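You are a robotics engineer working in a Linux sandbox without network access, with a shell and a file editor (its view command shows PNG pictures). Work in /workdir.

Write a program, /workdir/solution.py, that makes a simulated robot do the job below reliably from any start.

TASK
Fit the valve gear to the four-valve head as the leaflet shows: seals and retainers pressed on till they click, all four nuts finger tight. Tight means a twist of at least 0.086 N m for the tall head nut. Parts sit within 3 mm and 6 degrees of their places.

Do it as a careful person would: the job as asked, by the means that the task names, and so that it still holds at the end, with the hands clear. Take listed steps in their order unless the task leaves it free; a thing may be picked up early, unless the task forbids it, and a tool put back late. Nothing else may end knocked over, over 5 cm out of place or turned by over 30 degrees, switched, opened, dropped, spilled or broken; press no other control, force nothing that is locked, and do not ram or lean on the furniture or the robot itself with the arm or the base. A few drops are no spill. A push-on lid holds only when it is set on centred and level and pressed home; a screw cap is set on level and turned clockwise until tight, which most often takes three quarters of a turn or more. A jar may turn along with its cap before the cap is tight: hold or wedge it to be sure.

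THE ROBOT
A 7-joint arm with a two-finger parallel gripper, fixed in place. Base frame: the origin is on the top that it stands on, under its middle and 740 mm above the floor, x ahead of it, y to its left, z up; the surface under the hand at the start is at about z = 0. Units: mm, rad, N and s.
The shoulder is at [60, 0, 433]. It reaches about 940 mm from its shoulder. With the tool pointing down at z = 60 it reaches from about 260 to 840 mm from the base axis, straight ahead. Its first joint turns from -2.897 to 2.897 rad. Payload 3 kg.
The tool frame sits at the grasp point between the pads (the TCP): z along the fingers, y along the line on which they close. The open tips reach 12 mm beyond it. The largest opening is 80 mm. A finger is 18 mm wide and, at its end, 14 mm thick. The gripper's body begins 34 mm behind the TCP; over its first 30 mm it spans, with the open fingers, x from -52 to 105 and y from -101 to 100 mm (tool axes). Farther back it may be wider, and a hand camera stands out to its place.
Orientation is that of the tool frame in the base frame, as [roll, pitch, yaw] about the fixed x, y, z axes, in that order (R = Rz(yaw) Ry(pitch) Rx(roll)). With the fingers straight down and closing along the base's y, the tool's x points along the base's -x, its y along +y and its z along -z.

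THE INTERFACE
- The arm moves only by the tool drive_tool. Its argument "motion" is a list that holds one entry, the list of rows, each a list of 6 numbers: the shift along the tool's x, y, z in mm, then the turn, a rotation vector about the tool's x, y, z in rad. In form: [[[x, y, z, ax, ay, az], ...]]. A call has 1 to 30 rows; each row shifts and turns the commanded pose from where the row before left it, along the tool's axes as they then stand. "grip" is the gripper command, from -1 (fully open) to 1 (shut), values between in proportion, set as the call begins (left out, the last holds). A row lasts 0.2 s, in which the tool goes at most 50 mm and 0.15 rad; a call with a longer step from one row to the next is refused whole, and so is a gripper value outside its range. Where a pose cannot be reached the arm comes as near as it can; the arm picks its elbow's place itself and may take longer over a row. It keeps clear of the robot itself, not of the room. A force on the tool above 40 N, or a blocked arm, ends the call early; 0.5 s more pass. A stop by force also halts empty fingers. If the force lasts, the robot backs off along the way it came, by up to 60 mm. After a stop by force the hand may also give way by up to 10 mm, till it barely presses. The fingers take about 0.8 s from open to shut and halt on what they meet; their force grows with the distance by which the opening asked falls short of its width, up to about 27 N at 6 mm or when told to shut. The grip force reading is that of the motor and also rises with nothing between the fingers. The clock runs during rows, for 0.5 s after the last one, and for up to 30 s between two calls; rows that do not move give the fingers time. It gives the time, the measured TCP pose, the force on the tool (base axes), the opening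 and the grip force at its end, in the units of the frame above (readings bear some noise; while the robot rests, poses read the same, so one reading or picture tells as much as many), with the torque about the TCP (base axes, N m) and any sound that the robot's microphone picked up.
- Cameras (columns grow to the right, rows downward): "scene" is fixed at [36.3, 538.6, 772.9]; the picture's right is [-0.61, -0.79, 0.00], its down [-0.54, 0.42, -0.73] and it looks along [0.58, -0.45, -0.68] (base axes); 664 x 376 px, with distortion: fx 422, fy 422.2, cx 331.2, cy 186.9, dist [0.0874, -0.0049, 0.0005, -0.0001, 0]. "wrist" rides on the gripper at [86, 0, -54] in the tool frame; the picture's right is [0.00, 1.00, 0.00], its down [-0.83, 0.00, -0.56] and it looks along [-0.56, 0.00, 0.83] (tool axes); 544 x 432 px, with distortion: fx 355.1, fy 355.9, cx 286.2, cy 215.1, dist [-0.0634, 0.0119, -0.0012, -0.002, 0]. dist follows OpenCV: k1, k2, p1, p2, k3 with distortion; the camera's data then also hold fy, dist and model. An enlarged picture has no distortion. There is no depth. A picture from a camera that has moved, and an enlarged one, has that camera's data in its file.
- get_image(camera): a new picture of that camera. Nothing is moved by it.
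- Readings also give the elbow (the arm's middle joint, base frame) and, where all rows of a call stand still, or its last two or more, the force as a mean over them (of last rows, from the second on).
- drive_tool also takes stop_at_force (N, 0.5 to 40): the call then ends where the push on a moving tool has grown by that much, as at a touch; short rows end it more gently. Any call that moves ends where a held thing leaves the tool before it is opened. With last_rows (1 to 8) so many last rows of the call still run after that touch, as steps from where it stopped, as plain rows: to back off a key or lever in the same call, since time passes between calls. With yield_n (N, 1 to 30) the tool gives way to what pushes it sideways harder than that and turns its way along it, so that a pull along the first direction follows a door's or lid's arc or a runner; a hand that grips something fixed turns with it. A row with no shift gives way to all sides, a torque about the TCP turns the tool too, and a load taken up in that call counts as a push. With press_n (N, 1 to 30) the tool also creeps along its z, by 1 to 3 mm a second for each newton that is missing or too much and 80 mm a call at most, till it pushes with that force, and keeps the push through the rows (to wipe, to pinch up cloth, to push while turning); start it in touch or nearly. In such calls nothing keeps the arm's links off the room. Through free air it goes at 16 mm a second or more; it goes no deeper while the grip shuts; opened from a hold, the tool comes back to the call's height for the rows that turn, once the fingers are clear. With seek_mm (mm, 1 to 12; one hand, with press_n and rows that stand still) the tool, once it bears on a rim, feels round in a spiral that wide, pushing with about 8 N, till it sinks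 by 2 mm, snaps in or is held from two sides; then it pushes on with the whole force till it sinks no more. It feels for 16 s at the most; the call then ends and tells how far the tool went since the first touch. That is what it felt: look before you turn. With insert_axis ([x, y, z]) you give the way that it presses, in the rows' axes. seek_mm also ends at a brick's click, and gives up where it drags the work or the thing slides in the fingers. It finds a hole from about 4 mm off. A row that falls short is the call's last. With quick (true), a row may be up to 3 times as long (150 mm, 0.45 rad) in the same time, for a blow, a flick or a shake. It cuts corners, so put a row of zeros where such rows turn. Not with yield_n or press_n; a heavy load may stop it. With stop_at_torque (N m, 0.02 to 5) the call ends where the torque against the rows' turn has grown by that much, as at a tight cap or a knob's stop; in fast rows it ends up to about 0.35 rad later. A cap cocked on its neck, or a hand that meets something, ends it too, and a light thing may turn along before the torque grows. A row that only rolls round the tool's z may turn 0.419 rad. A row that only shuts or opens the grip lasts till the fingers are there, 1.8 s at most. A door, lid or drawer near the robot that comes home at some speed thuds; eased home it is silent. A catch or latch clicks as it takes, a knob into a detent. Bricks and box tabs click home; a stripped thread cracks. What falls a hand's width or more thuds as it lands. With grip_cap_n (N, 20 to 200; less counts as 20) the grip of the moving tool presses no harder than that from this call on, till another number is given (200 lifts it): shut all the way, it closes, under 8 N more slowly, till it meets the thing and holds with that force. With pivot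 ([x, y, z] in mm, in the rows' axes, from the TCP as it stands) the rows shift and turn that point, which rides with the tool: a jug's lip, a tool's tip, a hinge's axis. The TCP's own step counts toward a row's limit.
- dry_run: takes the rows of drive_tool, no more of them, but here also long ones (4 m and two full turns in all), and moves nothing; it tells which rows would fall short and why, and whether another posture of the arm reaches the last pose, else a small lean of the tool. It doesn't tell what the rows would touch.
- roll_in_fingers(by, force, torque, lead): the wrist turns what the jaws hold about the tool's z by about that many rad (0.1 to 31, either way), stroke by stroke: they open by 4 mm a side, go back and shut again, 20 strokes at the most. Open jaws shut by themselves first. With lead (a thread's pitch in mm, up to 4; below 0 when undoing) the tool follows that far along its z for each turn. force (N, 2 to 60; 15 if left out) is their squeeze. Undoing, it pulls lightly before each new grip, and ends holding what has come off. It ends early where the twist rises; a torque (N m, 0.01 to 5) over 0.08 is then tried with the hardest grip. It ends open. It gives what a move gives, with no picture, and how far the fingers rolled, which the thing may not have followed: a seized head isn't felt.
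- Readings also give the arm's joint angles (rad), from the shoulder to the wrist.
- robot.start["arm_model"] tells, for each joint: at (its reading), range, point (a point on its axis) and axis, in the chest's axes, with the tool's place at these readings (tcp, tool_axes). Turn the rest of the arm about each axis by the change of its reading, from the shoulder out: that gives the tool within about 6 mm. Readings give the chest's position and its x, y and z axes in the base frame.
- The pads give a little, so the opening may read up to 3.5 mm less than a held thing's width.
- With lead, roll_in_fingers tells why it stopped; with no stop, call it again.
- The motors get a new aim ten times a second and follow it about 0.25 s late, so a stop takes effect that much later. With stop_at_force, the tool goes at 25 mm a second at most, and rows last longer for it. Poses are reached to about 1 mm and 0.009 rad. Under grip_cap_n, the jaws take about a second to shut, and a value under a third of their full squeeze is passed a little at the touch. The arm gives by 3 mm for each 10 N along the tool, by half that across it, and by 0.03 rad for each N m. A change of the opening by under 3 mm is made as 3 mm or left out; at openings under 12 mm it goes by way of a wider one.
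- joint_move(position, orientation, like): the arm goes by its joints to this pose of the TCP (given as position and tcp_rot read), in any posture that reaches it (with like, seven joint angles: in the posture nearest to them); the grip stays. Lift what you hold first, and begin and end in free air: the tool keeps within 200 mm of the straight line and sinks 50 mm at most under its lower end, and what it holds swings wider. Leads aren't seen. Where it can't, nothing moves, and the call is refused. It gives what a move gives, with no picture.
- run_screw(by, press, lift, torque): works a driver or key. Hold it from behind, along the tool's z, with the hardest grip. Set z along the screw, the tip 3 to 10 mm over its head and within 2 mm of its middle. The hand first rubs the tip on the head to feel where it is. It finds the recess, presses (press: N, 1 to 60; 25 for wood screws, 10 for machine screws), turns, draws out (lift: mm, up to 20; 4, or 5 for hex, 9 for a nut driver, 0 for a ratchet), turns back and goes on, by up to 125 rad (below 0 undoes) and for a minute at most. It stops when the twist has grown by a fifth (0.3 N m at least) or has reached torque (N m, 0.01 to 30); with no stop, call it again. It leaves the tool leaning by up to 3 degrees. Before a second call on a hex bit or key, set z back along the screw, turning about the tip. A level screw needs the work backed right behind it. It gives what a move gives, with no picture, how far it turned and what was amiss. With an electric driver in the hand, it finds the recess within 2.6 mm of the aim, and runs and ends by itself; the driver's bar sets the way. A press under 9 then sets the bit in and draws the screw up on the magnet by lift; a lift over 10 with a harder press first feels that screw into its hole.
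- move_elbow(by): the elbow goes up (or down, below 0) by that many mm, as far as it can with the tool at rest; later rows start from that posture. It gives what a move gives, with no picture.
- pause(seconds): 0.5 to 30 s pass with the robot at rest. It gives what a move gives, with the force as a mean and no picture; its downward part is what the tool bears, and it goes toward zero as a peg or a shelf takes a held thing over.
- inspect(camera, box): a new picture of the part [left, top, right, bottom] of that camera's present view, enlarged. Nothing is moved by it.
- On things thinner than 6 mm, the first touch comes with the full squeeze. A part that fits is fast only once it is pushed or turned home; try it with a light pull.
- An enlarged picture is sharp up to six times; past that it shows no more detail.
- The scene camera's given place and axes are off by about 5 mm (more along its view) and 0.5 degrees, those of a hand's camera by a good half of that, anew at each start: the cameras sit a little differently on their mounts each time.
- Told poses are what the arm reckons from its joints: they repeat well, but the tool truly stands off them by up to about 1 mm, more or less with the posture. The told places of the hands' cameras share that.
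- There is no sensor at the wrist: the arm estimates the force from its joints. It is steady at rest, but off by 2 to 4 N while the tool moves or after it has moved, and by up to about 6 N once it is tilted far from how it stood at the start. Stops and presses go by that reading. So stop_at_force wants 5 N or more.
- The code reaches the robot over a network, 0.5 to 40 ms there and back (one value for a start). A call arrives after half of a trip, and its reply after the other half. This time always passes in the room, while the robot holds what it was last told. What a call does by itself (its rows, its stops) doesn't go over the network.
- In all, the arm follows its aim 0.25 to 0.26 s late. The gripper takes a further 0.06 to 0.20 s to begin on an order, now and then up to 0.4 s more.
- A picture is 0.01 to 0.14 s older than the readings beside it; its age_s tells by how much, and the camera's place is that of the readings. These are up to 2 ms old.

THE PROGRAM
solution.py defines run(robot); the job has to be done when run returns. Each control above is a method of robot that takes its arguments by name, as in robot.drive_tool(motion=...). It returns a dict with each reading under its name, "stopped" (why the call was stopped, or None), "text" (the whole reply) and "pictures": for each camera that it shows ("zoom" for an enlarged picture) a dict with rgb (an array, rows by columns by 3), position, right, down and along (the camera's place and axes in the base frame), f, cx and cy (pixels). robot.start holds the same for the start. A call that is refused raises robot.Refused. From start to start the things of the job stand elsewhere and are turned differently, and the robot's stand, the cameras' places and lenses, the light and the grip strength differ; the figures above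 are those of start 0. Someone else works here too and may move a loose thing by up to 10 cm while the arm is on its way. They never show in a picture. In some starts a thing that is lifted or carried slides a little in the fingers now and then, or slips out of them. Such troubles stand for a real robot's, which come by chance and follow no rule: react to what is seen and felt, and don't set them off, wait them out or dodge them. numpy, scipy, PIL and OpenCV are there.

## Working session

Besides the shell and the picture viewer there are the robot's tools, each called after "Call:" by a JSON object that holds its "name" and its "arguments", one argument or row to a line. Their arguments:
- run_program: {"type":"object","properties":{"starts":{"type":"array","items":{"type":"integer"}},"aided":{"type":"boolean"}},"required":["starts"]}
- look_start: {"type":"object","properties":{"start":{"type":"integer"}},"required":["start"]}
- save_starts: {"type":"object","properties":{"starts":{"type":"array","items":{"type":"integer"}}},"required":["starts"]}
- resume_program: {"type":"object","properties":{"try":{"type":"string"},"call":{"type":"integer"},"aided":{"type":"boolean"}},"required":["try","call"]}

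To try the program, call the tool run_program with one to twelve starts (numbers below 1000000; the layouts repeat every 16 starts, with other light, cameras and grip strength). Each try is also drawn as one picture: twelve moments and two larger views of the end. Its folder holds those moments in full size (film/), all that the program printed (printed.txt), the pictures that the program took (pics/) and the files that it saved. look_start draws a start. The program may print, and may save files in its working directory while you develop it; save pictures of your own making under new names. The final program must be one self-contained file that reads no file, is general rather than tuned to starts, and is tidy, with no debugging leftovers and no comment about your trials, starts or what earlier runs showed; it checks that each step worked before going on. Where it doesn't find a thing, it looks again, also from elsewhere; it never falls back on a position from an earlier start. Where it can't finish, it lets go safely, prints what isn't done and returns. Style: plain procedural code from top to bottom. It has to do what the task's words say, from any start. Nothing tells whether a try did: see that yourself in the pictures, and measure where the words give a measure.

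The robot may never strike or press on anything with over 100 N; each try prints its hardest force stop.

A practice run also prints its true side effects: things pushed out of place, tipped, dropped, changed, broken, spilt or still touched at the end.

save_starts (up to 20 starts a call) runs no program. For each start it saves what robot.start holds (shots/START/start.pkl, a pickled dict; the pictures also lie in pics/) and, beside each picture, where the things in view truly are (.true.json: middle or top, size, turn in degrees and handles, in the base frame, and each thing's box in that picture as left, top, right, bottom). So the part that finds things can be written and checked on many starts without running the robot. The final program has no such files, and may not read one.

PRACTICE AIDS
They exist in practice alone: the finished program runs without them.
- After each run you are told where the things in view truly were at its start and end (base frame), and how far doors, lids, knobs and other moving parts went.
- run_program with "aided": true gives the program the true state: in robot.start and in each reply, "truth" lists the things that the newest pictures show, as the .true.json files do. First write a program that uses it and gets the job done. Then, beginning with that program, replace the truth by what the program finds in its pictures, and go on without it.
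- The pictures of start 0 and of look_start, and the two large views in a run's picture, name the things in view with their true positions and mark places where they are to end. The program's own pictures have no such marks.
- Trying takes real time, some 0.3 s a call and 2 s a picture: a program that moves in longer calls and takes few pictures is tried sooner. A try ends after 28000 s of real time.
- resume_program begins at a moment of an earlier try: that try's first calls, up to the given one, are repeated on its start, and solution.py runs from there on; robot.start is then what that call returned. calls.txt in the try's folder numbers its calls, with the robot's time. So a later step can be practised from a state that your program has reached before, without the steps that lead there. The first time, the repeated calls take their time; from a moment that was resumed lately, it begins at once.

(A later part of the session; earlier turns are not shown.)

```bash
cd /workdir && cat src/10_shapes* src/20_vision*
```

```text
"""Fit the valve gear to the four-valve head: seals, springs, retainers, camshaft, dowels, carrier, nuts.

Everything is located by matching edge models to the hand camera's pictures. Lengths are in mm, angles in rad,
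poses are 4 x 4 matrices in the base frame unless said otherwise.
"""
import cv2
import numpy as np
from scipy.spatial.transform import Rotation

S = {}


# ---------------------------------------------------------------- poses

def pose(p=(0, 0, 0), R=np.eye(3)):
    T = np.eye(4)
    T[:3, :3], T[:3, 3] = R, p
    return T


def shift(x=0.0, y=0.0, z=0.0):
    return pose((x, y, z))


def spin(axis, angle):
    return pose(R=Rotation.from_euler(axis, angle).as_matrix())


def twist(vector):
    return Rotation.from_rotvec(vector).as_matrix()


def rotvec(R):
    return Rotation.from_matrix(R).as_rotvec()


def inverse(T):
    return np.linalg.inv(T)


def apply(T, P):
    return np.asarray(P, float) @ T[:3, :3].T + T[:3, 3]


def unit(v):
    return v / (np.linalg.norm(v, axis=-1, keepdims=True) + 1e-12)


def angle(a, b):
    return float(np.arccos(np.clip(unit(np.asarray(a, float)) @ unit(np.asarray(b, float)), -1, 1)))


def apart(A, B):
    return float(np.linalg.norm(A[:3, 3] - B[:3, 3]))


def facing(p, heading, tilt=0.0):
    """Tool pose with the fingers down and the camera looking along the heading; a positive tilt raises the camera."""
    return pose(p) @ spin('z', heading) @ spin('y', np.pi + tilt)


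# ---------------------------------------------------------------- edge models

def loft(lo, hi, rims=(1, 1), sides=True, T=np.eye(4)):
    """A convex solid between two like polygons: its edges (ends, face normals, sharpness), face planes and corners."""
    lo, hi = apply(T, lo), apply(T, hi)
    mid = (lo.mean(0) + hi.mean(0)) / 2
    lo2, hi2 = np.roll(lo, -1, 0), np.roll(hi, -1, 0)
    side = unit(np.cross(hi2 - lo, hi - lo2))
    side *= np.sign(np.sum(side * (lo + hi2 - 2 * mid), 1))[:, None]
    up = unit(np.cross(lo - lo.mean(0), lo2 - lo.mean(0)).sum(0))
    up = np.tile(up * np.sign(up @ (hi.mean(0) - mid)), (len(lo), 1))
    before = np.roll(side, 1, 0)
    sharp = np.sum(side * before, 1) < 0.7
    groups = [(lo, lo2, side, -up, sharp | True), (hi, hi2, side, up, sharp | True), (lo, hi, side, before, sharp)]
    edges = [np.c_[g] for g, wanted in zip(groups, (*rims, sides)) if wanted]
    normals = np.r_[side, -up[:1], up[:1]]
    planes = np.c_[normals, np.sum(normals * np.r_[lo, lo[:1], hi[:1]], 1)]
    return np.concatenate(edges + [np.zeros((0, 13))]), planes, np.r_[lo, hi]


def level(outline, z):
    return np.c_[outline, np.full(len(outline), float(z))]


def circle(r, at=(0, 0), n=32):
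    a = np.arange(n) * 2 * np.pi / n
    return np.c_[at[0] + r * np.cos(a), at[1] + r * np.sin(a)]


def rounded(a, b, r):
    t = np.linspace(0, np.pi / 2, 7)
    return np.concatenate([np.c_[sx * (a - r) + r * np.cos(t + k * np.pi / 2), sy * (b - r) + r * np.sin(t + k * np.pi / 2)]
                           for k, (sx, sy) in enumerate([(1, 1), (-1, 1), (-1, -1), (1, -1)])])


def prism(outline, z0, z1, **kw):
    return loft(level(outline, z0), level(outline, z1), **kw)


def cone(r0, z0, r1, z1, at=(0, 0), n=32, **kw):
    return loft(level(circle(r0, at, n), z0), level(circle(r1, at, n), z1), **kw)


def rod(r, z0, z1, at=(0, 0), n=32, **kw):
    return cone(r, z0, r, z1, at, n, **kw)


def block(x0, x1, y0, y1, z0, z1, **kw):
    return prism([(x0, y0), (x1, y0), (x1, y1), (x0, y1)], z0, z1, **kw)


def lathe(*profile):
    return [cone(r0, z0, r1, z1, rims=(k == 0 or profile[k - 1][1] == z0, 1))
            for k, ((r0, z0), (r1, z1)) in enumerate(zip(profile, profile[1:])) if z1 > z0]


def line(points, normal, closed=False, T=np.eye(4)):
    """An edge on a face, such as the rim of a hole."""
    P = apply(T, points)
    a, b = (P, np.roll(P, -1, 0)) if closed else (P[:-1], P[1:])
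    n = np.tile(T[:3, :3] @ normal, (len(a), 1))
    return np.c_[a, b, n, n, np.ones(len(a))], None, None


def ring(r, z, side=1, at=(0, 0)):
    return line(level(circle(r, at), z), (0, 0, side), True)


def model(pieces, step=1.0):
    E = np.concatenate([p[0] for p in pieces])
    count = np.maximum(1, np.round(np.linalg.norm(E[:, 3:6] - E[:, :3], axis=1) / step)).astype(int)
    i = np.repeat(np.arange(len(E)), count)
    t = (np.concatenate([np.arange(c) for c in count]) + 0.5) / count[i]
    E, span = E[i], (E[:, 3:6] - E[:, :3])[i]
    return dict(P=E[:, :3] + span * t[:, None], D=span / count[i, None], N1=E[:, 6:9], N2=E[:, 9:12], sharp=E[:, 12] > 0,
                solids=[p[1:] for p in pieces if p[1] is not None])


def placed(solids, T):
    """The solids (planes, corners) of a model at a pose."""
    out = []
    for planes, corners in solids:
        n = planes[:, :3] @ T[:3, :3].T
        out.append((np.c_[n, planes[:, 3] + n @ T[:3, 3]], apply(T, corners)))
    return out


STEMS = [(33, 15), (33, -15), (-33, 15), (-33, -15)]
STUDS = [(23, 44), (-23, -44), (23, -44), (-23, 44)]
BOARD_TOP, BEARING_TOP, STEM_TOP, STUD_TOP = 12.0, 89.0, 110.0, 121.0


def head_model():
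    """The head on its plate: x points to the dark port, the camshaft's gear belongs at -y."""
    out = [block(-87, 87, -79, 79, 12, 21.5, rims=(0, 1), sides=False),
           prism(rounded(56, 68, 16), 21.5, 66, rims=(0, 0), sides=False),
           line(level(rounded(56, 68, 16), 70.65), (0, 0, 1), True),
           line(level(rounded(52.2, 64.2, 12.5), 70.65), (0, 0, 1), True)]
    for s in (-1, 1):
        out += [rod(15, 50, 70, rims=(0, 0), sides=False, T=shift(z=44) @ spin('y', s * np.pi / 2)),
                block(-13, 13, s * 36, s * 52, 66, 77, rims=(0, 0), sides=False)]
    for at in STEMS:
        out += [ring(12.5, 66, at=at), rod(8, 66, 69, at, rims=(0, 1)), rod(5, 69, 76, at, rims=(0, 1)),
                rod(2.45, 76, 109, at, rims=(0, 0)), cone(2.45, 109, 1.65, STEM_TOP, at, rims=(0, 1))]
    for at in STUDS:
        sx, sy = np.sign(at)
        out += [rod(3.75, BEARING_TOP, 119.55, at, rims=(sx != sy, 0)), cone(3.75, 119.55, 2.77, STUD_TOP, at, rims=(0, 1)),
                block(sx * 13.1, sx * 32, sy * 36, sy * 52, 66, BEARING_TOP, rims=(0, 1), sides=False),
                ring(4.2, 21.5, at=(sx * 78, sy * 70))]
    return model(out + [ring(6.1, BEARING_TOP, at=at) for at in STUDS[:2]])


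def camshaft_model(lobed=True):
    """The shaft lies along y with the gear at -y; the lobes' noses point up and outwards."""
    along = spin('x', -np.pi / 2)
    back, nose = np.linspace(0.88, 2 * np.pi - 0.88, 17), np.linspace(-0.88, 0.88, 6)
    lobe = np.r_[np.c_[11 * np.cos(back), 11 * np.sin(back)], np.c_[9.6 + 4.9 * np.cos(nose), 4.9 * np.sin(nose)]]
    out = [rod(7.95, -54, 38.3, rims=(0, 0), T=along), rod(17, -59, -53.9, T=along)]
    for s in (-1, 1):
        out += [rod(12.85, s * 38.3, s * 49.7, T=along), rod(15.1, s * 32.25, s * 35.3, T=along),
                prism(lobe if lobed else circle(11), s * 4.9, s * 17.1, T=along @ spin('z', s * 0.9 - np.pi / 2))]
    return model(out)


def carrier_model():
    """The origin is in the middle of the face that sits on the bearings."""
    out = [block(-8.55, 8.55, -27.7, 27.7, 23.8, 39, rims=(0, 1)), block(-8.5, 8.5, -37.3, 37.3, 18, 23.8, rims=(0, 1))]
    for s in (-1, 1):
        fork = [(s * 9, -8.7), (s * 30, -19.15), (s * 30, 19.15), (s * 9, 8.7)]
        out += [block(-32, 32, s * 35.9, s * 52, 0, 22.9), prism(fork, 23, 28.7, rims=(0, 0), sides=False),
                line(level(fork[:2], 28.7), (0, 0, 1)), line(level(fork[2:], 28.7), (0, 0, 1))]
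    for at in STEMS:
        out += [rod(4.55, 28.7, 31.8, at, n=6, rims=(0, 1)), rod(2.2, 31.8, 34.2, at, n=16, rims=(0, 1))]
    return model(out + [ring(4.5, 22.9, at=at) for at in STUDS])


def board_model():
    """The board with its cleats and pegs, in the frame of the head that it carries."""
    out = [block(-349.2, 349.2, -149, 129, -1, BOARD_TOP, rims=(0, 1), sides=False)]
    out += [block(x - 2.8, x + 2.8, y - 4.9, y + 4.9, BOARD_TOP, 24.2, rims=(0, 1)) for x in (138, 162) for y in (-9, 79)]
    for s in (-1, 1):
        out += [block(s * 88.7, s * 98.4, -24.7, 24.7, BOARD_TOP, 19, rims=(0, 1)),
                block(-30, 30, s * 80.7, s * 90.2, BOARD_TOP, 19, rims=(0, 1))]
    return model(out, 2)


def leaflet_model():
    """The leaning card with the room behind it. The origin is in the middle of its foot."""
    lean = spin('x', np.pi / 3)
    frames = [line([(d - 210, d, 0), (210 - d, d, 0), (210 - d, 315 - e, 0), (d - 210, 315 - e, 0)], (0, 0, 1), True, lean)
              for d, e in ((0, 0), (5.5, 33))]
    side = [(0, 0), (157.5, 272.8), (165, 272.8), (165, 0)]
    return model(frames + [loft(*([(x, y, z) for y, z in side] for x in (-210, 210)), rims=(0, 0), sides=False)], 4)


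def pads_model(gap):
    """The edges of the finger pads that the hand camera sees, in the tool frame."""
    out = []
    for s in (-1, 1):
        T = shift(y=s * gap / 2) @ np.diag([1.0, s, 1, 1])
        out += [line([(8.77, 0.5, -5.4), (8.77, 8.9, -5.4)], (1, 0, -1), T=T),
                line([(8.77, 9.42, -4.7), (8.77, 9.47, 8)], (1, 0, 0), T=T),
                line(level([(8.77, 0), (2.22, 0), (0, 1.55), (-2.22, 0), (-8.77, 0), (-8.77, 7.9)], -5.4), (0, 0, -1), T=T),
                line([(8.77, 0, -5.4), (8.77, 0, 1.15), (8.77, 1.55, 3.37), (8.77, 0, 5.6), (8.77, 0, 8)], (1, 0, 0), T=T),
                line([(7.3, 1, 10.96), (7.3, 8.4, 10.96)], (1, 0, 1), T=T),
                line([(8.77, 14.34, -3.9), (8.77, 14.18, 8)], (1, 0, 0), T=T)]
    return model(out, 0.5)


MODELS = dict(
    head=head_model(), board=board_model(), leaflet=leaflet_model(),
    camshaft=camshaft_model(), shaft=camshaft_model(False), carrier=carrier_model(),
    seal=model(lathe((6.5, -6), (6.5, 1), (5.2, 2.8), (5.2, 3.45), (5.6, 3.45), (5.6, 4.2), (5, 4.2), (5, 5.35), (4.4, 6))
               + [ring(2.72, 6), ring(5.2, -6, -1)], 0.6),
    spring=model([rod(11.2, -15.6, 15.6), ring(8.2, 15.6), ring(8.2, -15.6, -1)], 0.8),
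    retainer=model(lathe((7, -6), (7.8, -5.2), (7.8, -3), (11, -3), (11, 0.5), (6.5, 1.25), (6.5, 6))
                   + [ring(2.72, 6), ring(3.57, -6, -1)], 0.6),
    dowel=model(lathe((5.5, -8), (6, -7.45), (6, 7.45), (5.5, 8)) + [ring(4.7, 8), ring(4.7, -8, -1)], 0.6),
    nut=model([rod(8.15, -8, -6.45), rod(7.5, -6.45, 8, n=6, rims=(0, 1)), ring(4.3, 8), ring(4.3, -8, -1)], 0.6))
STAND = [block(-200, 148, -132, 219, 0, 101)[1:], rod(85, 100, 330, (55, 0), 12)[1:]]
RIM = [block(*box, 66, 70.7)[1:] for s in (-1, 1) for box in ((s * 52, s * 56, -60, 60), (-48, 48, s * 64, s * 68))]


# ---------------------------------------------------------------- matching models to pictures

def project(pic, P):
    c = (np.atleast_2d(P) - pic['T'][:3, 3]) @ pic['T'][:3, :3]
    return c[:, :2] / np.maximum(c[:, 2:], 1) * pic['f'] + pic['c'], c[:, 2]


def sight(pic, uv):
    uv = np.atleast_2d(uv)
    return unit(np.c_[(uv - pic['c']) / pic['f'], np.ones(len(uv))] @ pic['T'][:3, :3].T)


def at_height(pic, uv, z):
    d, eye = sight(pic, uv), pic['T'][:3, 3]
    return eye + d * ((z - eye[2]) / d[:, 2])[:, None]


def hidden(P, eye, solids, slack=0.12):
    out = np.zeros(len(P), bool)
    rays = unit(P - eye)
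    for planes, corners in solids:
        corners = unit(corners - eye)
        middle = unit(corners.mean(0))
        spread = (corners @ middle).min()
        i = np.flatnonzero(~out & ((rays @ middle >= spread) | (spread < 0.1)))
        if len(i):
            a, b = P[i] @ planes[:, :3].T - planes[:, 3] + slack, planes[:, :3] @ eye - planes[:, 3] + slack
            t = a / (a - b + 1e-12)
            out[i] = np.maximum(np.where(a > b, t, 0).max(1), 0) < np.minimum(np.where(a < b, t, 1).min(1), 1)
    return out


def showing(M, T, pic):
    """Indices of the model's edge points that this picture should show."""
    eye = apply(inverse(T), pic['T'][:3, 3])
    d = eye - M['P']
    f1, f2 = np.sum(M['N1'] * d, 1) > 0, np.sum(M['N2'] * d, 1) > 0
    i = np.flatnonzero(np.where(M['sharp'], f1 | f2, f1 != f2))
    uv, z = project(pic, apply(T, M['P'][i]))
    i = i[np.all((uv > 3) & (uv < np.array(pic['rgb'].shape[1::-1]) - 4), 1) & (z > 20)]
    i = i[~hidden(M['P'][i], eye, M['solids'])]
    return i[~hidden(apply(T, M['P'][i]), pic['T'][:3, 3], pic['screens'])]


def outline(M, T, pic):
    """The edge points that show: place, pixel, normal in the picture, length in mm and pixels per mm."""
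    i = showing(M, T, pic)
    X = apply(T, M['P'][i])
    uv, z = project(pic, X)
    t = project(pic, X + M['D'][i] @ T[:3, :3].T * 0.01)[0] - uv
    scale = pic['f'] / np.maximum(z, 1)
    return X, uv, unit(t[:, ::-1] * (1, -1)), np.linalg.norm(t, axis=1) * 100 / scale, scale


def sample(image, uv):
    uv = uv.astype(np.float32)
    return cv2.remap(image, uv[..., 0], uv[..., 1], cv2.INTER_LINEAR, borderMode=cv2.BORDER_REPLICATE)


def snap(pic, uv, n, reach):
    """Offset along each normal to the likeliest edge within reach (pixels), and how clear that edge is."""
    step = max(reach / 7, 0.5)
    k = np.arange(-12, 13) * step
    side = n[:, None, ::-1] * (1, -1) * max(step, 1.0)
    grid = uv[:, None] + n[:, None] * k[:, None]
    key = ('blurred', round(step * 0.8))
    if key not in pic:
        pic[key] = cv2.GaussianBlur(pic['rgb'].astype(np.float32), (0, 0), max(key[1], 0.7))
    a, b, c = (sample(pic[key], grid + side * s) for s in (-1, 0, 1))
    m = (a + b + c) / 3
    across = np.linalg.norm(m[:, 2:] - m[:, :-2], axis=2)
    along = np.linalg.norm(a - c, axis=2)[:, 1:-1] * min(step, 1.0)
    g = (np.maximum(across - along, 0) / (m[:, 1:-1].mean(2) + 25) / min(step, 1.0))[:, 1:-1]
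    peak = (across[:, 1:-1] >= across[:, 2:]) & (across[:, 1:-1] >= across[:, :-2])
    clear = peak * g ** 2 / (g ** 2 + 0.07 ** 2)
    j = (clear * (g + 1e-6) ** 0.25 * np.exp(-(k[2:-2] / reach) ** 2)).argmax(1)
    r = np.arange(len(j))
    left, top, right = across[r, j], across[r, j + 1], across[r, j + 2]
    return k[j + 2] + step * np.clip(0.5 * (left - right) / (left - 2 * top + right - 1e-9), -0.5, 0.5), clear[r, j]


def fit(M, T, pics, reaches, loose=(20, 20, 20, 1, 1, 1), axes=np.eye(3)):
    """Pull the pose onto the pictures' edges. loose: how freely it may shift and turn along the given axes."""
    total, prior = np.zeros(6), 1 / np.array(loose, float) ** 2
    for reach in reaches:
        terms = []
        for pic in pics:
            X, uv, n, length, scale = outline(M, T, pic)
            if len(X) >= 5:
                span = max(reach * np.median(scale), 1.5)
                off, clear = snap(pic, uv, n, span)
                g = np.c_[n, -np.sum(n * (uv - pic['c']), 1) / pic['f']] @ pic['T'][:3, :3].T
                terms.append((np.c_[g @ axes, np.cross(X - T[:3, 3], g) @ axes], off / scale, 0.45 * span / scale,
                              clear * length / (0.2 ** 2 + (1.5 / scale) ** 2 + (0.5 * reach) ** 2)))
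        if not terms:
            break
        J, e, tolerance, weight = map(np.concatenate, zip(*terms))
        d = np.zeros(6)
        for soft in (2, 1.4, 1, 1):
            w = weight / (1 + ((e - J @ d) / tolerance / soft) ** 2) ** 2
            d = np.linalg.solve(J.T * w @ J + np.diag(prior), J.T * w @ e - prior * total)
        total += d
        T = pose(T[:3, 3] + axes @ d[:3], twist(axes @ d[3:]) @ T[:3, :3])
    return T


def agreement(M, T, pics, tolerance=0.25):
    """Length of model edge that the pictures confirm, and the length that they should show."""
    found = total = 0.0
    for pic in pics:
        X, uv, n, length, scale = outline(M, T, pic)
        if len(X) >= 5:
            span = max(tolerance * np.median(scale), 1.0)
            off, clear = snap(pic, uv, n, span * 1.5)
            found += np.sum(length * clear * np.exp(-0.5 * (off / span) ** 2))
            total += length.sum()
    return found, total + 1e-6


def grain(pic, shrink):
    """Edge directions (as doubled angles) of the picture, shrunk by that factor."""
    key = ('grain', shrink)
    if key not in pic:
        image = cv2.resize(pic['rgb'].astype(np.float32), None, fx=1 / shrink, fy=1 / shrink, interpolation=cv2.INTER_AREA)
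        image = cv2.GaussianBlur(np.log(image + 25), (0, 0), 0.7)
        gx, gy = cv2.Sobel(image, -1, 1, 0, scale=0.25), cv2.Sobel(image, -1, 0, 1, scale=0.25)
        xx, yy, xy = (gx * gx).sum(2), (gy * gy).sum(2), (gx * gy).sum(2)
        pic[key] = np.dstack([xx - yy, 2 * xy]) / (xx + yy + 0.12 ** 2)[..., None]
        if 'blank' in pic:
            pic[key][cv2.resize(pic['blank'].astype(np.uint8), xx.shape[::-1]) > 0] = 0
    return pic[key]


def slide(M, T, pic, radius, density=2.0):
    """The best level shift of this pose within the radius, by matching edge directions, with its worth."""
    X, uv, n, length, scale = outline(M, T, pic)
    if len(X) < 10:
        return -1e9, T
    k = max(1.0, round(np.median(scale) / density * 2) / 2)
    q = (uv + 0.5) / k - 0.5
    r = int(radius * np.median(scale) / k) + 1
    lo = np.floor(q.min(0)).astype(int)
    size = np.ceil(q.max(0)).astype(int) - lo + 2
    stamp = np.zeros((size[1], size[0], 2), np.float32)
    i = np.round(q - lo).astype(int)
    np.add.at(stamp, (i[:, 1], i[:, 0]), np.c_[n[:, 0] ** 2 - n[:, 1] ** 2, 2 * n[:, 0] * n[:, 1]] * length[:, None])
    area = cv2.warpAffine(grain(pic, k), np.float32([[1, 0, r - lo[0]], [0, 1, r - lo[1]]]), tuple(map(int, size + 2 * r)),
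                          flags=cv2.INTER_NEAREST)
    _, best, _, at = cv2.minMaxLoc(cv2.matchTemplate(area, stamp, cv2.TM_CCORR))
    moved = project(pic, T[:3, 3])[0] + (np.array(at) - r) * k
    return best - 0.25 * length.sum(), pose(at_height(pic, moved, T[2, 3])[0], T[:3, :3])


def search(M, guesses, pics, radius, reaches, keep=4, density=2.0, **kw):
    """The pose that the pictures bear out best: its worth, the confirmed share of its edges and the pose."""
    ranked = sorted((slide(M, T, pics[0], radius, density) for T in guesses), key=lambda c: -c[0])
    out = []
    for _, T in ranked[:keep]:
        T = fit(M, slide(M, T, pics[0], radius / 2, density)[1], pics, reaches, **kw)
        found, total = agreement(M, T, pics, reaches[-1])
        out.append((found - 0.4 * total, found / total, T))
    return max(out, key=lambda c: c[0])
```

```bash
cd /workdir && cat src/30_robot.py src/40_scene.py src/45_ways.py
```

```text
# ---------------------------------------------------------------- the robot

def note(reply):
    if 'position' in reply and 'tcp_rot' in reply:
        S['tool'] = pose(reply['position'], Rotation.from_euler('xyz', reply['tcp_rot']).as_matrix())
        S['joints'], S['gap'] = np.array(reply['joint angles'], float), reply['finger_gap']
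        S['force'] = np.array(reply['force'], float)
    return reply


def told_camera(picture):
    axes = np.c_[picture['right'], picture['down'], picture['along']]
    return pose(picture['position'], Rotation.from_matrix(axes).as_matrix())


def begin(robot):
    start = note(robot.start)
    arm, chest = start['arm_model'], np.array(start['chest position'], float)
    S.update(robot=robot, aim=S['tool'], lens=start['pictures']['wrist'], held=None)
    S['mount'] = S['camera'] = inverse(S['tool']) @ told_camera(S['lens'])
    S['arm'] = dict(at=np.array(arm['at']), range=np.array(arm['range']), point=np.array(arm['point']) + chest,
                    axis=unit(np.array(arm['axis'], float)), tcp=np.array(arm['tcp']) + chest,
                    R=Rotation.from_matrix(np.array(arm['tool_axes']).T).as_matrix())


def forward(Q):
    """For each set of joint angles: the tool's place and axes, and each joint's place and axis."""
    arm, Q = S['arm'], np.atleast_2d(Q)
    R, t, points, axes = np.tile(np.eye(3), (len(Q), 1, 1)), np.zeros((len(Q), 3)), [], []
    for j in range(7):
        points.append(R @ arm['point'][j] + t)
        axes.append(R @ arm['axis'][j])
        R = R @ twist(np.outer(Q[:, j] - arm['at'][j], arm['axis'][j]))
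        t = points[-1] - R @ arm['point'][j]
    return R @ arm['tcp'] + t, R @ arm['R'], np.stack(points, 1), np.stack(axes, 1)


def postures(tools, Q=None, rounds=40):
    """Joint angles for each tool pose, and whether they reach it."""
    tools = np.reshape(tools, (-1, 4, 4))
    p, R = tools[:, :3, 3], tools[:, :3, :3]
    lo, hi = S['arm']['range'].T + [[0.08], [-0.08]]
    if Q is None:
        Q = np.tile([0, 0.5, 0, 2.1, 0, 0.7, 0], (len(p), 1))
        Q[:, 0] = np.arctan2(p[:, 1], p[:, 0] - 60)
        Q[:, 6] = (Q[:, 0] - np.arctan2(-R[:, 0, 1], R[:, 1, 1]) + 1.25 * np.pi) % (2 * np.pi) - 1.25 * np.pi
    Q = np.clip(np.broadcast_to(Q, (len(p), 7)), lo, hi)
    for _ in range(rounds):
        t, T, points, axes = forward(Q)
        e = np.c_[(p - t) / 300, rotvec(R @ T.transpose(0, 2, 1))]
        J = np.concatenate([np.cross(axes, t[:, None] - points) / 300, axes], 2).transpose(0, 2, 1)
        J2 = J * (np.where((Q <= lo) | (Q >= hi), 0.05, 1) * [1, 1, 0.15, 1, 1, 1, 1])[:, None]
        J2 = J2.transpose(0, 2, 1)
        d = (J2 @ np.linalg.solve(J @ J2 + 3e-4 * np.eye(6), e[..., None]))[..., 0]
        Q = np.clip(Q + d / np.maximum(1, np.abs(d).max(1) / 0.35)[:, None], lo, hi)
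    return Q, np.linalg.norm(e, axis=1) < 3e-3


def between(A, B, step, turn):
    """Poses on the straight way from A to B, with B as the last."""
    w = rotvec(A[:3, :3].T @ B[:3, :3])
    n = int(max(1, np.ceil(apart(A, B) / step), np.ceil(np.linalg.norm(w) / turn)))
    return [pose(A[:3, 3] + (B[:3, 3] - A[:3, 3]) * k / n, A[:3, :3] @ twist(w * k / n)) for k in range(1, n + 1)]


def drive(*goals, step=40.0, turn=0.14, gap=None, **options):
    """Move the tool through the goals; the reply of the last call comes back."""
    way = [S['aim']]
    for goal in goals:
        way += between(way[-1], goal, step, turn)
    moves = [inverse(A) @ B for A, B in zip(way, way[1:])]
    rows = [[float(v) for v in (*D[:3, 3], *rotvec(D[:3, :3]))] for D in moves]
    if gap is not None:
        options['grip'] = float(1 - np.clip(gap, 0, 80) / 40)
    for i in range(0, len(rows), 30):
        reply = note(S['robot'].drive_tool(motion=[rows[i:i + 30]], **options))
        if reply['stopped']:
            break
    S['aim'] = S['tool'] if reply['stopped'] or 'press_n' in options or 'yield_n' in options else way[-1]
    return reply


def settle(goal, within=0.35, tries=4, **options):
    """Go to a pose. The joints stick, so a level miss is taken out by a short nudge past the goal."""
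    reply = drive(goal, **options)
    for k in range(tries):
        miss = (goal[:3, 3] - S['tool'][:3, 3]) * (1, 1, 0)
        if reply['stopped'] or not within < np.linalg.norm(miss) < 3:
            break
        nudge = pose(unit(miss) * (0.5 + 0.15 * k)) @ goal
        reply = drive(nudge, nudge, goal)
    return reply


def jaws(gap):
    return drive(S['aim'], gap=gap)


def swing(goal, joints):
    orientation = Rotation.from_matrix(goal[:3, :3]).as_euler('xyz')
    reply = note(S['robot'].joint_move(position=goal[:3, 3].tolist(), orientation=orientation.tolist(), like=joints.tolist()))
    S['aim'] = S['tool'] if reply['stopped'] else goal
    return reply


def hand_solids(gap):
    """The fingers and the hand's body, in the tool frame."""
    pad = [(-8.77, -5.4), (8.77, -5.4), (8.77, 9), (5.8, 12), (-5.8, 12), (-8.77, 9)]
    out = [block(-25, 25, -101, 101, -104, -34)]
    for s in (-1, 1):
        y = s * gap / 2
        out += [loft(*([(x, y + s * d, z) for x, z in pad] for d in (0, 14.3))),
                loft(*([(-10.5, y + s * a, z), (10.5, y + s * a, z), (10.5, y + s * b, z), (-10.5, y + s * b, z)]
                       for a, b, z in ((8, 15, -5.4), (11.6, 26.3, -23)))),
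                block(-10.5, 10.5, y + s * 11.6, y + s * 26.3, -34, -23)]
    return [piece[1:] for piece in out]


def pixel(point):
    """Where the hand camera's present view has this point, and its pixels per mm there."""
    lens, c = S['lens'], apply(inverse(S['tool'] @ S['camera']), point)
    xy = c[:2] / max(c[2], 1)
    r2 = min(xy @ xy, 1.5)
    xy = xy * (1 + lens['dist'][0] * r2 + lens['dist'][1] * r2 ** 2)
    return xy * (lens['f'], lens['fy']) + (lens['cx'], lens['cy']), lens['f'] / max(c[2], 1)


def enlarge(uv, zoom):
    """A picture of a part of the hand camera's view."""
    whole = np.array(S['lens']['rgb'].shape[1::-1], float)
    corner = np.clip(np.asarray(uv) - whole / zoom / 2, 0, whole - whole / zoom)
    reply = S['robot'].inspect(camera='wrist', box=[int(v) for v in (*corner, *(corner + whole / zoom))])
    picture = reply['pictures']['zoom']
    tool = told_camera(picture) @ inverse(S['mount'])
    return dict(rgb=picture['rgb'], f=picture['f'], c=np.array([picture['cx'], picture['cy']]), T=tool @ S['camera'],
                tool=tool, screens=placed(hand_solids(S['gap']), tool))


def photo(point, span):
    """A picture that covers about this many mm around the point."""
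    uv, scale = pixel(point)
    return enlarge(uv, np.clip(S['lens']['rgb'].shape[0] / (span * scale), 1.02, 6))


def calibrate():
    """Find where the hand camera truly sits, from its view of the open finger pads."""
    pics = [enlarge(pixel(apply(S['tool'], (0, s * 44, 0)))[0], 3.6) for s in (-1, 1)]
    pics = [{**pic, 'T': S['camera'], 'screens': []} for pic in pics]
    _, share, T = search(pads_model(80), [shift(z=z) for z in np.arange(-9, 10, 1.5)], pics, 12,
                         [1.5, 1, 0.7, 0.4, 0.25, 0.15, 0.15], keep=13, density=4, loose=(5, 5, 5, 0.02, 0.02, 0.02))
    if share > 0.6:
        S['camera'] = pose((-0.2, 0.15, 0.25), twist((-0.0011, -0.0012, -0.0025))) @ inverse(T) @ S['camera']
    return share > 0.6


def viewpoint(target, heading, tilt, distance):
    """The tool pose from which the camera looks at the target from that far."""
    T = facing(target, heading, tilt)
    return T @ pose(-S['camera'][:3, 3] - S['camera'][:3, 2] * distance)


# ---------------------------------------------------------------- finding the board, the head and the leaflet

def straightened(picture):
    """A whole picture of a camera, without its lens's distortion."""
    K = np.array([[picture['f'], 0, picture['cx']], [0, picture['f'], picture['cy']], [0, 0, 1]])
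    lens = K.copy()
    lens[1, 1] = picture['fy']
    return dict(rgb=cv2.undistort(picture['rgb'], lens, np.array(picture['dist']), None, K), f=picture['f'], c=K[:2, 2],
                T=told_camera(picture), screens=[])


def colours(pic, P):
    """The picture's log colours at a grid of points, and which of the points it shows."""
    uv, depth = project(pic, P.reshape(-1, 3))
    rgb = sample(pic['rgb'], np.clip(uv, -9, 9999).reshape(*P.shape[:2], 2))
    seen = np.all((uv > 0) & (uv < np.array(pic['rgb'].shape[1::-1]) - 1), 1) & (depth > 50)
    return np.log(rgb.astype(np.float32) + 8), seen.reshape(P.shape[:2]) & rgb.any(2)


def spot_board(pics):
    """The rough pose of the wooden board with the head's red plate in its middle, up to half a turn."""
    xs, ys = np.arange(-300, 1100, 5.0), np.arange(-1000, 1000, 5.0)
    P = np.dstack([*np.meshgrid(xs, ys), np.full((len(ys), len(xs)), 14.0)])
    wood, red, count = np.zeros((3, len(ys), len(xs)), np.float32)
    for pic in pics:
        L, seen = colours(pic, P)
        if seen.any():
            L = cv2.GaussianBlur(L, (3, 3), 0)
            warm, yellow = ((d - np.median(d[seen])) for d in (L[..., 0] - L[..., 1], L[..., 1] - L[..., 2]))
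            wood += seen * np.where((yellow > 0.12) & (warm > 0.03) & (warm < 0.35), 1, -0.5)
            red += seen * (warm > 0.25) * (yellow < 0.12)
            count += seen
    X, Y = np.meshgrid(*[np.arange(-90, 91) * 5.0] * 2)
    found = []
    for a in np.radians(np.arange(0, 180, 2.5)):
        u, v = np.abs(X * np.cos(a) + Y * np.sin(a)), np.abs(Y * np.cos(a) - X * np.sin(a))
        plate, board, border = (u < 90) & (v < 90), (u < 355) & (v < 143), (u < 385) & (v < 173)
        worth = sum(cv2.filter2D(m / np.maximum(count, 1), -1, k.astype(np.float32), borderType=cv2.BORDER_CONSTANT)
                    for m, k in ((wood, 2.0 * board - border - plate), (red, 3.0 * plate)))
        _, best, _, (i, j) = cv2.minMaxLoc(worth)
        found.append((best, shift(xs[i], ys[j], 0.65) @ spin('z', a)))
    return max(found, key=lambda c: c[0])[1]


def match_head(rough, pic):
    """The head's pose, turned so that x points to its dark port, or None."""
    _, share, T = search(MODELS['head'], [rough @ spin('z', a) for a in (-0.08, 0, 0.08)], [pic], 45,
                         [2, 1.5, 1, 0.6, 0.4, 0.3], keep=3, density=1.5, loose=(20, 20, 0.3, 0.001, 0.001, 0.2))
    port = np.array([[(x, y, 44 + np.sqrt(15 ** 2 - y ** 2)) for x in (66, 67.5, 69)] for y in range(-8, 9, 2)])
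    dark, bright = (np.median(colours(pic, apply(T, port * (s, 1, 1)))[0]) for s in (1, -1))
    if share < 0.55 or abs(bright - dark) < 0.2:
        return None
    return T if dark < bright else T @ spin('z', np.pi)


def match_leaflet(pics):
    """The leaflet's pose behind the board, or None."""
    M, fits = MODELS['leaflet'], []
    guesses = [S['board'] @ shift(x, 220) @ spin('z', a) for x in (-120, 0, 120) for a in np.arange(-0.35, 0.36, 0.05)]
    for pic in pics:
        T = search(M, guesses, [pic], 90, [8, 6, 4], keep=4, density=0.35, loose=(30, 30, 0.01, 1e-4, 1e-4, 0.1))[2]
        for d in (-8, -4, 0, 4, 8):
            fits.append(fit(M, T @ shift(y=d), pics, [6, 4, 2, 1], (20, 20, 0.01, 1e-4, 1e-4, 0.05)))
    found, total, T = max(((*agreement(M, T, pics, 1.0), T) for T in fits), key=lambda c: c[0] - 0.3 * c[1])
    return T if found > 0.35 * total + 50 else None


# ---------------------------------------------------------------- keeping clear

def shapes(kind, T):
    return placed(MODELS[kind]['solids'], T)


def fixtures():
    """The solids of all that stands higher than the board and stays where it is."""
    out = STAND + shapes('head', S['head']) + placed(RIM, S['head']) + shapes('leaflet', S['leaflet'])
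    return out + [solid for kind, seat in S['fitted'] for solid in shapes(kind, S['head'] @ seat)]


def obstacles(but=None):
    loose = [solid for thing in S['things'] if thing is not but for solid in shapes(thing['kind'], thing['T'])]
    return fixtures() + shapes('board', S['board']) + loose


def relief(solids, centre, half, cell, wider, higher):
    """A height map of the table with the solids on it, each made wider and higher by a margin."""
    n = int(half / cell)
    corner = np.asarray(centre[:2]) - n * cell
    heights = np.full((2 * n + 1,) * 2, S['board'][2, 3] + higher, np.float32)
    for planes, corners in solids:
        lo = np.maximum((corners.min(0)[:2] - 1.5 * wider - corner) / cell, 0).astype(int)
        hi = np.minimum((corners.max(0)[:2] + 1.5 * wider - corner) / cell + 2, 2 * n + 1).astype(int)
        if np.all(hi > lo):
            nx, ny, nz, d = planes.T
            x, y = (corner[k] + cell * np.arange(lo[k], hi[k]) for k in (0, 1))
            room = d + wider * np.hypot(nx, ny) + higher * np.abs(nz) - x[:, None, None] * nx - y[:, None] * ny
            up = nz > -1e-4
            top, bottom = (room[..., up] / np.maximum(nz[up], 1e-4)).min(2), (room[..., ~up] / nz[~up]).max(2)
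            patch = heights[lo[0]:hi[0], lo[1]:hi[1]]
            np.maximum(patch, np.where(top > bottom, top, -99), out=patch, casting='unsafe')
    return heights, corner, cell


def above(chart, P):
    heights, corner, cell = chart
    i = np.clip((P[..., :2] - corner) / cell + 0.5, 0, len(heights) - 1).astype(np.int16)
    return P[..., 2] - heights[i[..., 0], i[..., 1]]


def headroom(chart, tools, points):
    """How high each tool pose keeps these points of the tool over a height map."""
    chunks = [tools[i:i + 100] for i in range(0, len(tools), 100)]
    return np.concatenate([above(chart, points @ T[:, :3, :3].transpose(0, 2, 1) + T[:, None, :3, 3]).min(1) for T in chunks] + [[]])


def surface(solids, spacing):
    """Points all over the solids' surfaces."""
    out = []
    for planes, corners in solids:
        axes = [np.linspace(a, b, int((b - a) / spacing) + 2) for a, b in zip(corners.min(0), corners.max(0))]
        grid = np.stack(np.meshgrid(*axes), -1).reshape(-1, 3)
        depth = (grid @ planes[:, :3].T - planes[:, 3]).max(1)
        out += [grid[(depth < 1e-6) & (depth > -0.6 * spacing)], corners]
    return np.concatenate(out)


def hand_points(gap, spacing):
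    """The fingers, the hand's body, its camera and the wrist as points in the tool frame."""
    camera = [(25, -46), (74, -60), (100, -47), (115, -70), (92, -89), (25, -89)]
    bulk = [block(-24, 24, -104, 104, -50, -32), block(-34, 34, -104, 104, -108, -50), block(-55, -24, -20, 20, -88, -44.5),
            loft(*([(x, y, z) for x, z in camera[1:5]] for y in (-18, 18))), block(24, 90, -18, 18, -92, -58),
            block(-52, 52, -90, 52, -150, -108)]
    return np.r_[surface(hand_solids(gap)[1:], spacing), surface([piece[1:] for piece in bulk], 4 + 1.5 * spacing)]


def reachable(tools):
    """Joint angles for the tool poses, and a price for each: low for an easy posture, endless where there is none."""
    Q, ok = postures(tools)
    _, _, joints, _ = forward(Q)
    arm = np.stack([joints[:, 6], joints[:, 5]] + [joints[:, 5] * k + joints[:, 3] * (1 - k) for k in (0.8, 0.6, 0.4)], 1)
    ok &= above(relief(shapes('leaflet', S['leaflet']) + STAND[:1], (300, 0), 1000, 20, 70, 70), arm).min(1) > 0
    lo, hi = S['arm']['range'].T
    room = np.minimum(Q - lo, hi - Q)
    room[:, 3] = np.minimum(room[:, 3], Q[:, 3] - 0.62)
    price = (np.maximum(0.45 - room, 0) ** 2).sum(1) * 8 + 0.3 * np.abs(Q[:, 2]) + 0.1 * np.abs(Q[:, 4])
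    return Q, np.where(ok & (room[:, 3] > 0), price, np.inf)


def travel(goal, gap=None):
    """Go to a pose, or to the nearest height above it, hopping over whatever is in the way."""
    Q = postures(goal)[0][0]
    steps = int(max(np.abs(Q - S['joints']).max() / 0.08, apart(goal, S['aim']) / 20)) + 2
    share = np.linspace(0, 1, steps)[:, None]
    p, R, _, _ = forward(S['joints'] + share * (Q - S['joints']))
    p += (1 - share) * (S['aim'][:3, 3] - p[0]) + share * (goal[:3, 3] - p[-1])
    p[:, 2:] = (1 - share) * p[0, 2] + share * p[-1, 2]
    way = np.array([S['aim']] + [pose(*step) for step in zip(p[1:-1], R[1:-1])] + [goal])
    points = hand_points(80 if gap else S['gap'], 7)
    if S['held']:
        points = np.r_[points, surface(shapes(S['held']['kind'], S['held']['G']), 7)]
    chart = relief(obstacles(), (p[0] + p[-1]) / 2, apart(way[0], goal) + 300, 4, 12, 10)
    need = p[:, 2] + np.maximum(-headroom(chart, way, points), 0)
    apart_by = np.abs(np.arange(steps) - np.arange(steps)[:, None])
    way[:, 2, 3] = np.maximum((need - 25 * np.maximum(apart_by - 1, 0) - 999 * (need <= p[:, 2])).max(1), p[:, 2])
    reply = drive(way[0])
    if not reply['stopped']:
        reply = drive(*way[1:], gap=gap)
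    if not reply['stopped'] and not S['held'] and way[-1, 2, 3] > 120 and np.abs(Q - S['joints']).max() > 0.6:
        reply = swing(way[-1], Q)
    return not reply['stopped'] and apart(S['tool'], way[-1]) < 6


def vantage(target, distance, unlike=(0, 0, -1), by=0.0, headings=None):
    """An easy tool pose from which the camera has a free view of the target, so far off the given direction."""
    headings = np.radians(np.arange(0, 360, 15)) if headings is None else headings
    options = [(h, t, k) for h in headings for t in (-0.25, 0, 0.2, 0.4, 0.59, 0.8) for k in (1, 1.35)]
    tools = np.array([viewpoint(target, h, t, distance * k) for h, t, k in options])
    cameras, solids = tools @ S['camera'], fixtures()
    Q, price = reachable(tools)
    price += [3 * abs(angle(C[:3, 2], unlike) - by) + 3 * (k - 1) for C, (_, _, k) in zip(cameras, options)]
    price += 0.25 * np.abs(Q - S['joints']).max(1)
    price[headroom(relief(obstacles(), target, 500, 4, 15, 15), tools, hand_points(80, 7)) < 0] = np.inf
    around = np.asarray(target) + level(circle(12, n=6), 0)
    for i in np.argsort(price)[:60]:
        price[i] += hidden(around, cameras[i, :3, 3], [s for s in solids if (s[0][:, :3] @ target - s[0][:, 3]).max() > 14]).sum()
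    return tools[price.argmin()] if np.isfinite(price.min()) else None


def view(target, distance, **wishes):
    """Bring the camera to where it sees the target."""
    goal = vantage(target, distance, **wishes)
    return goal is not None and travel(goal, None if S['held'] else 80)
```

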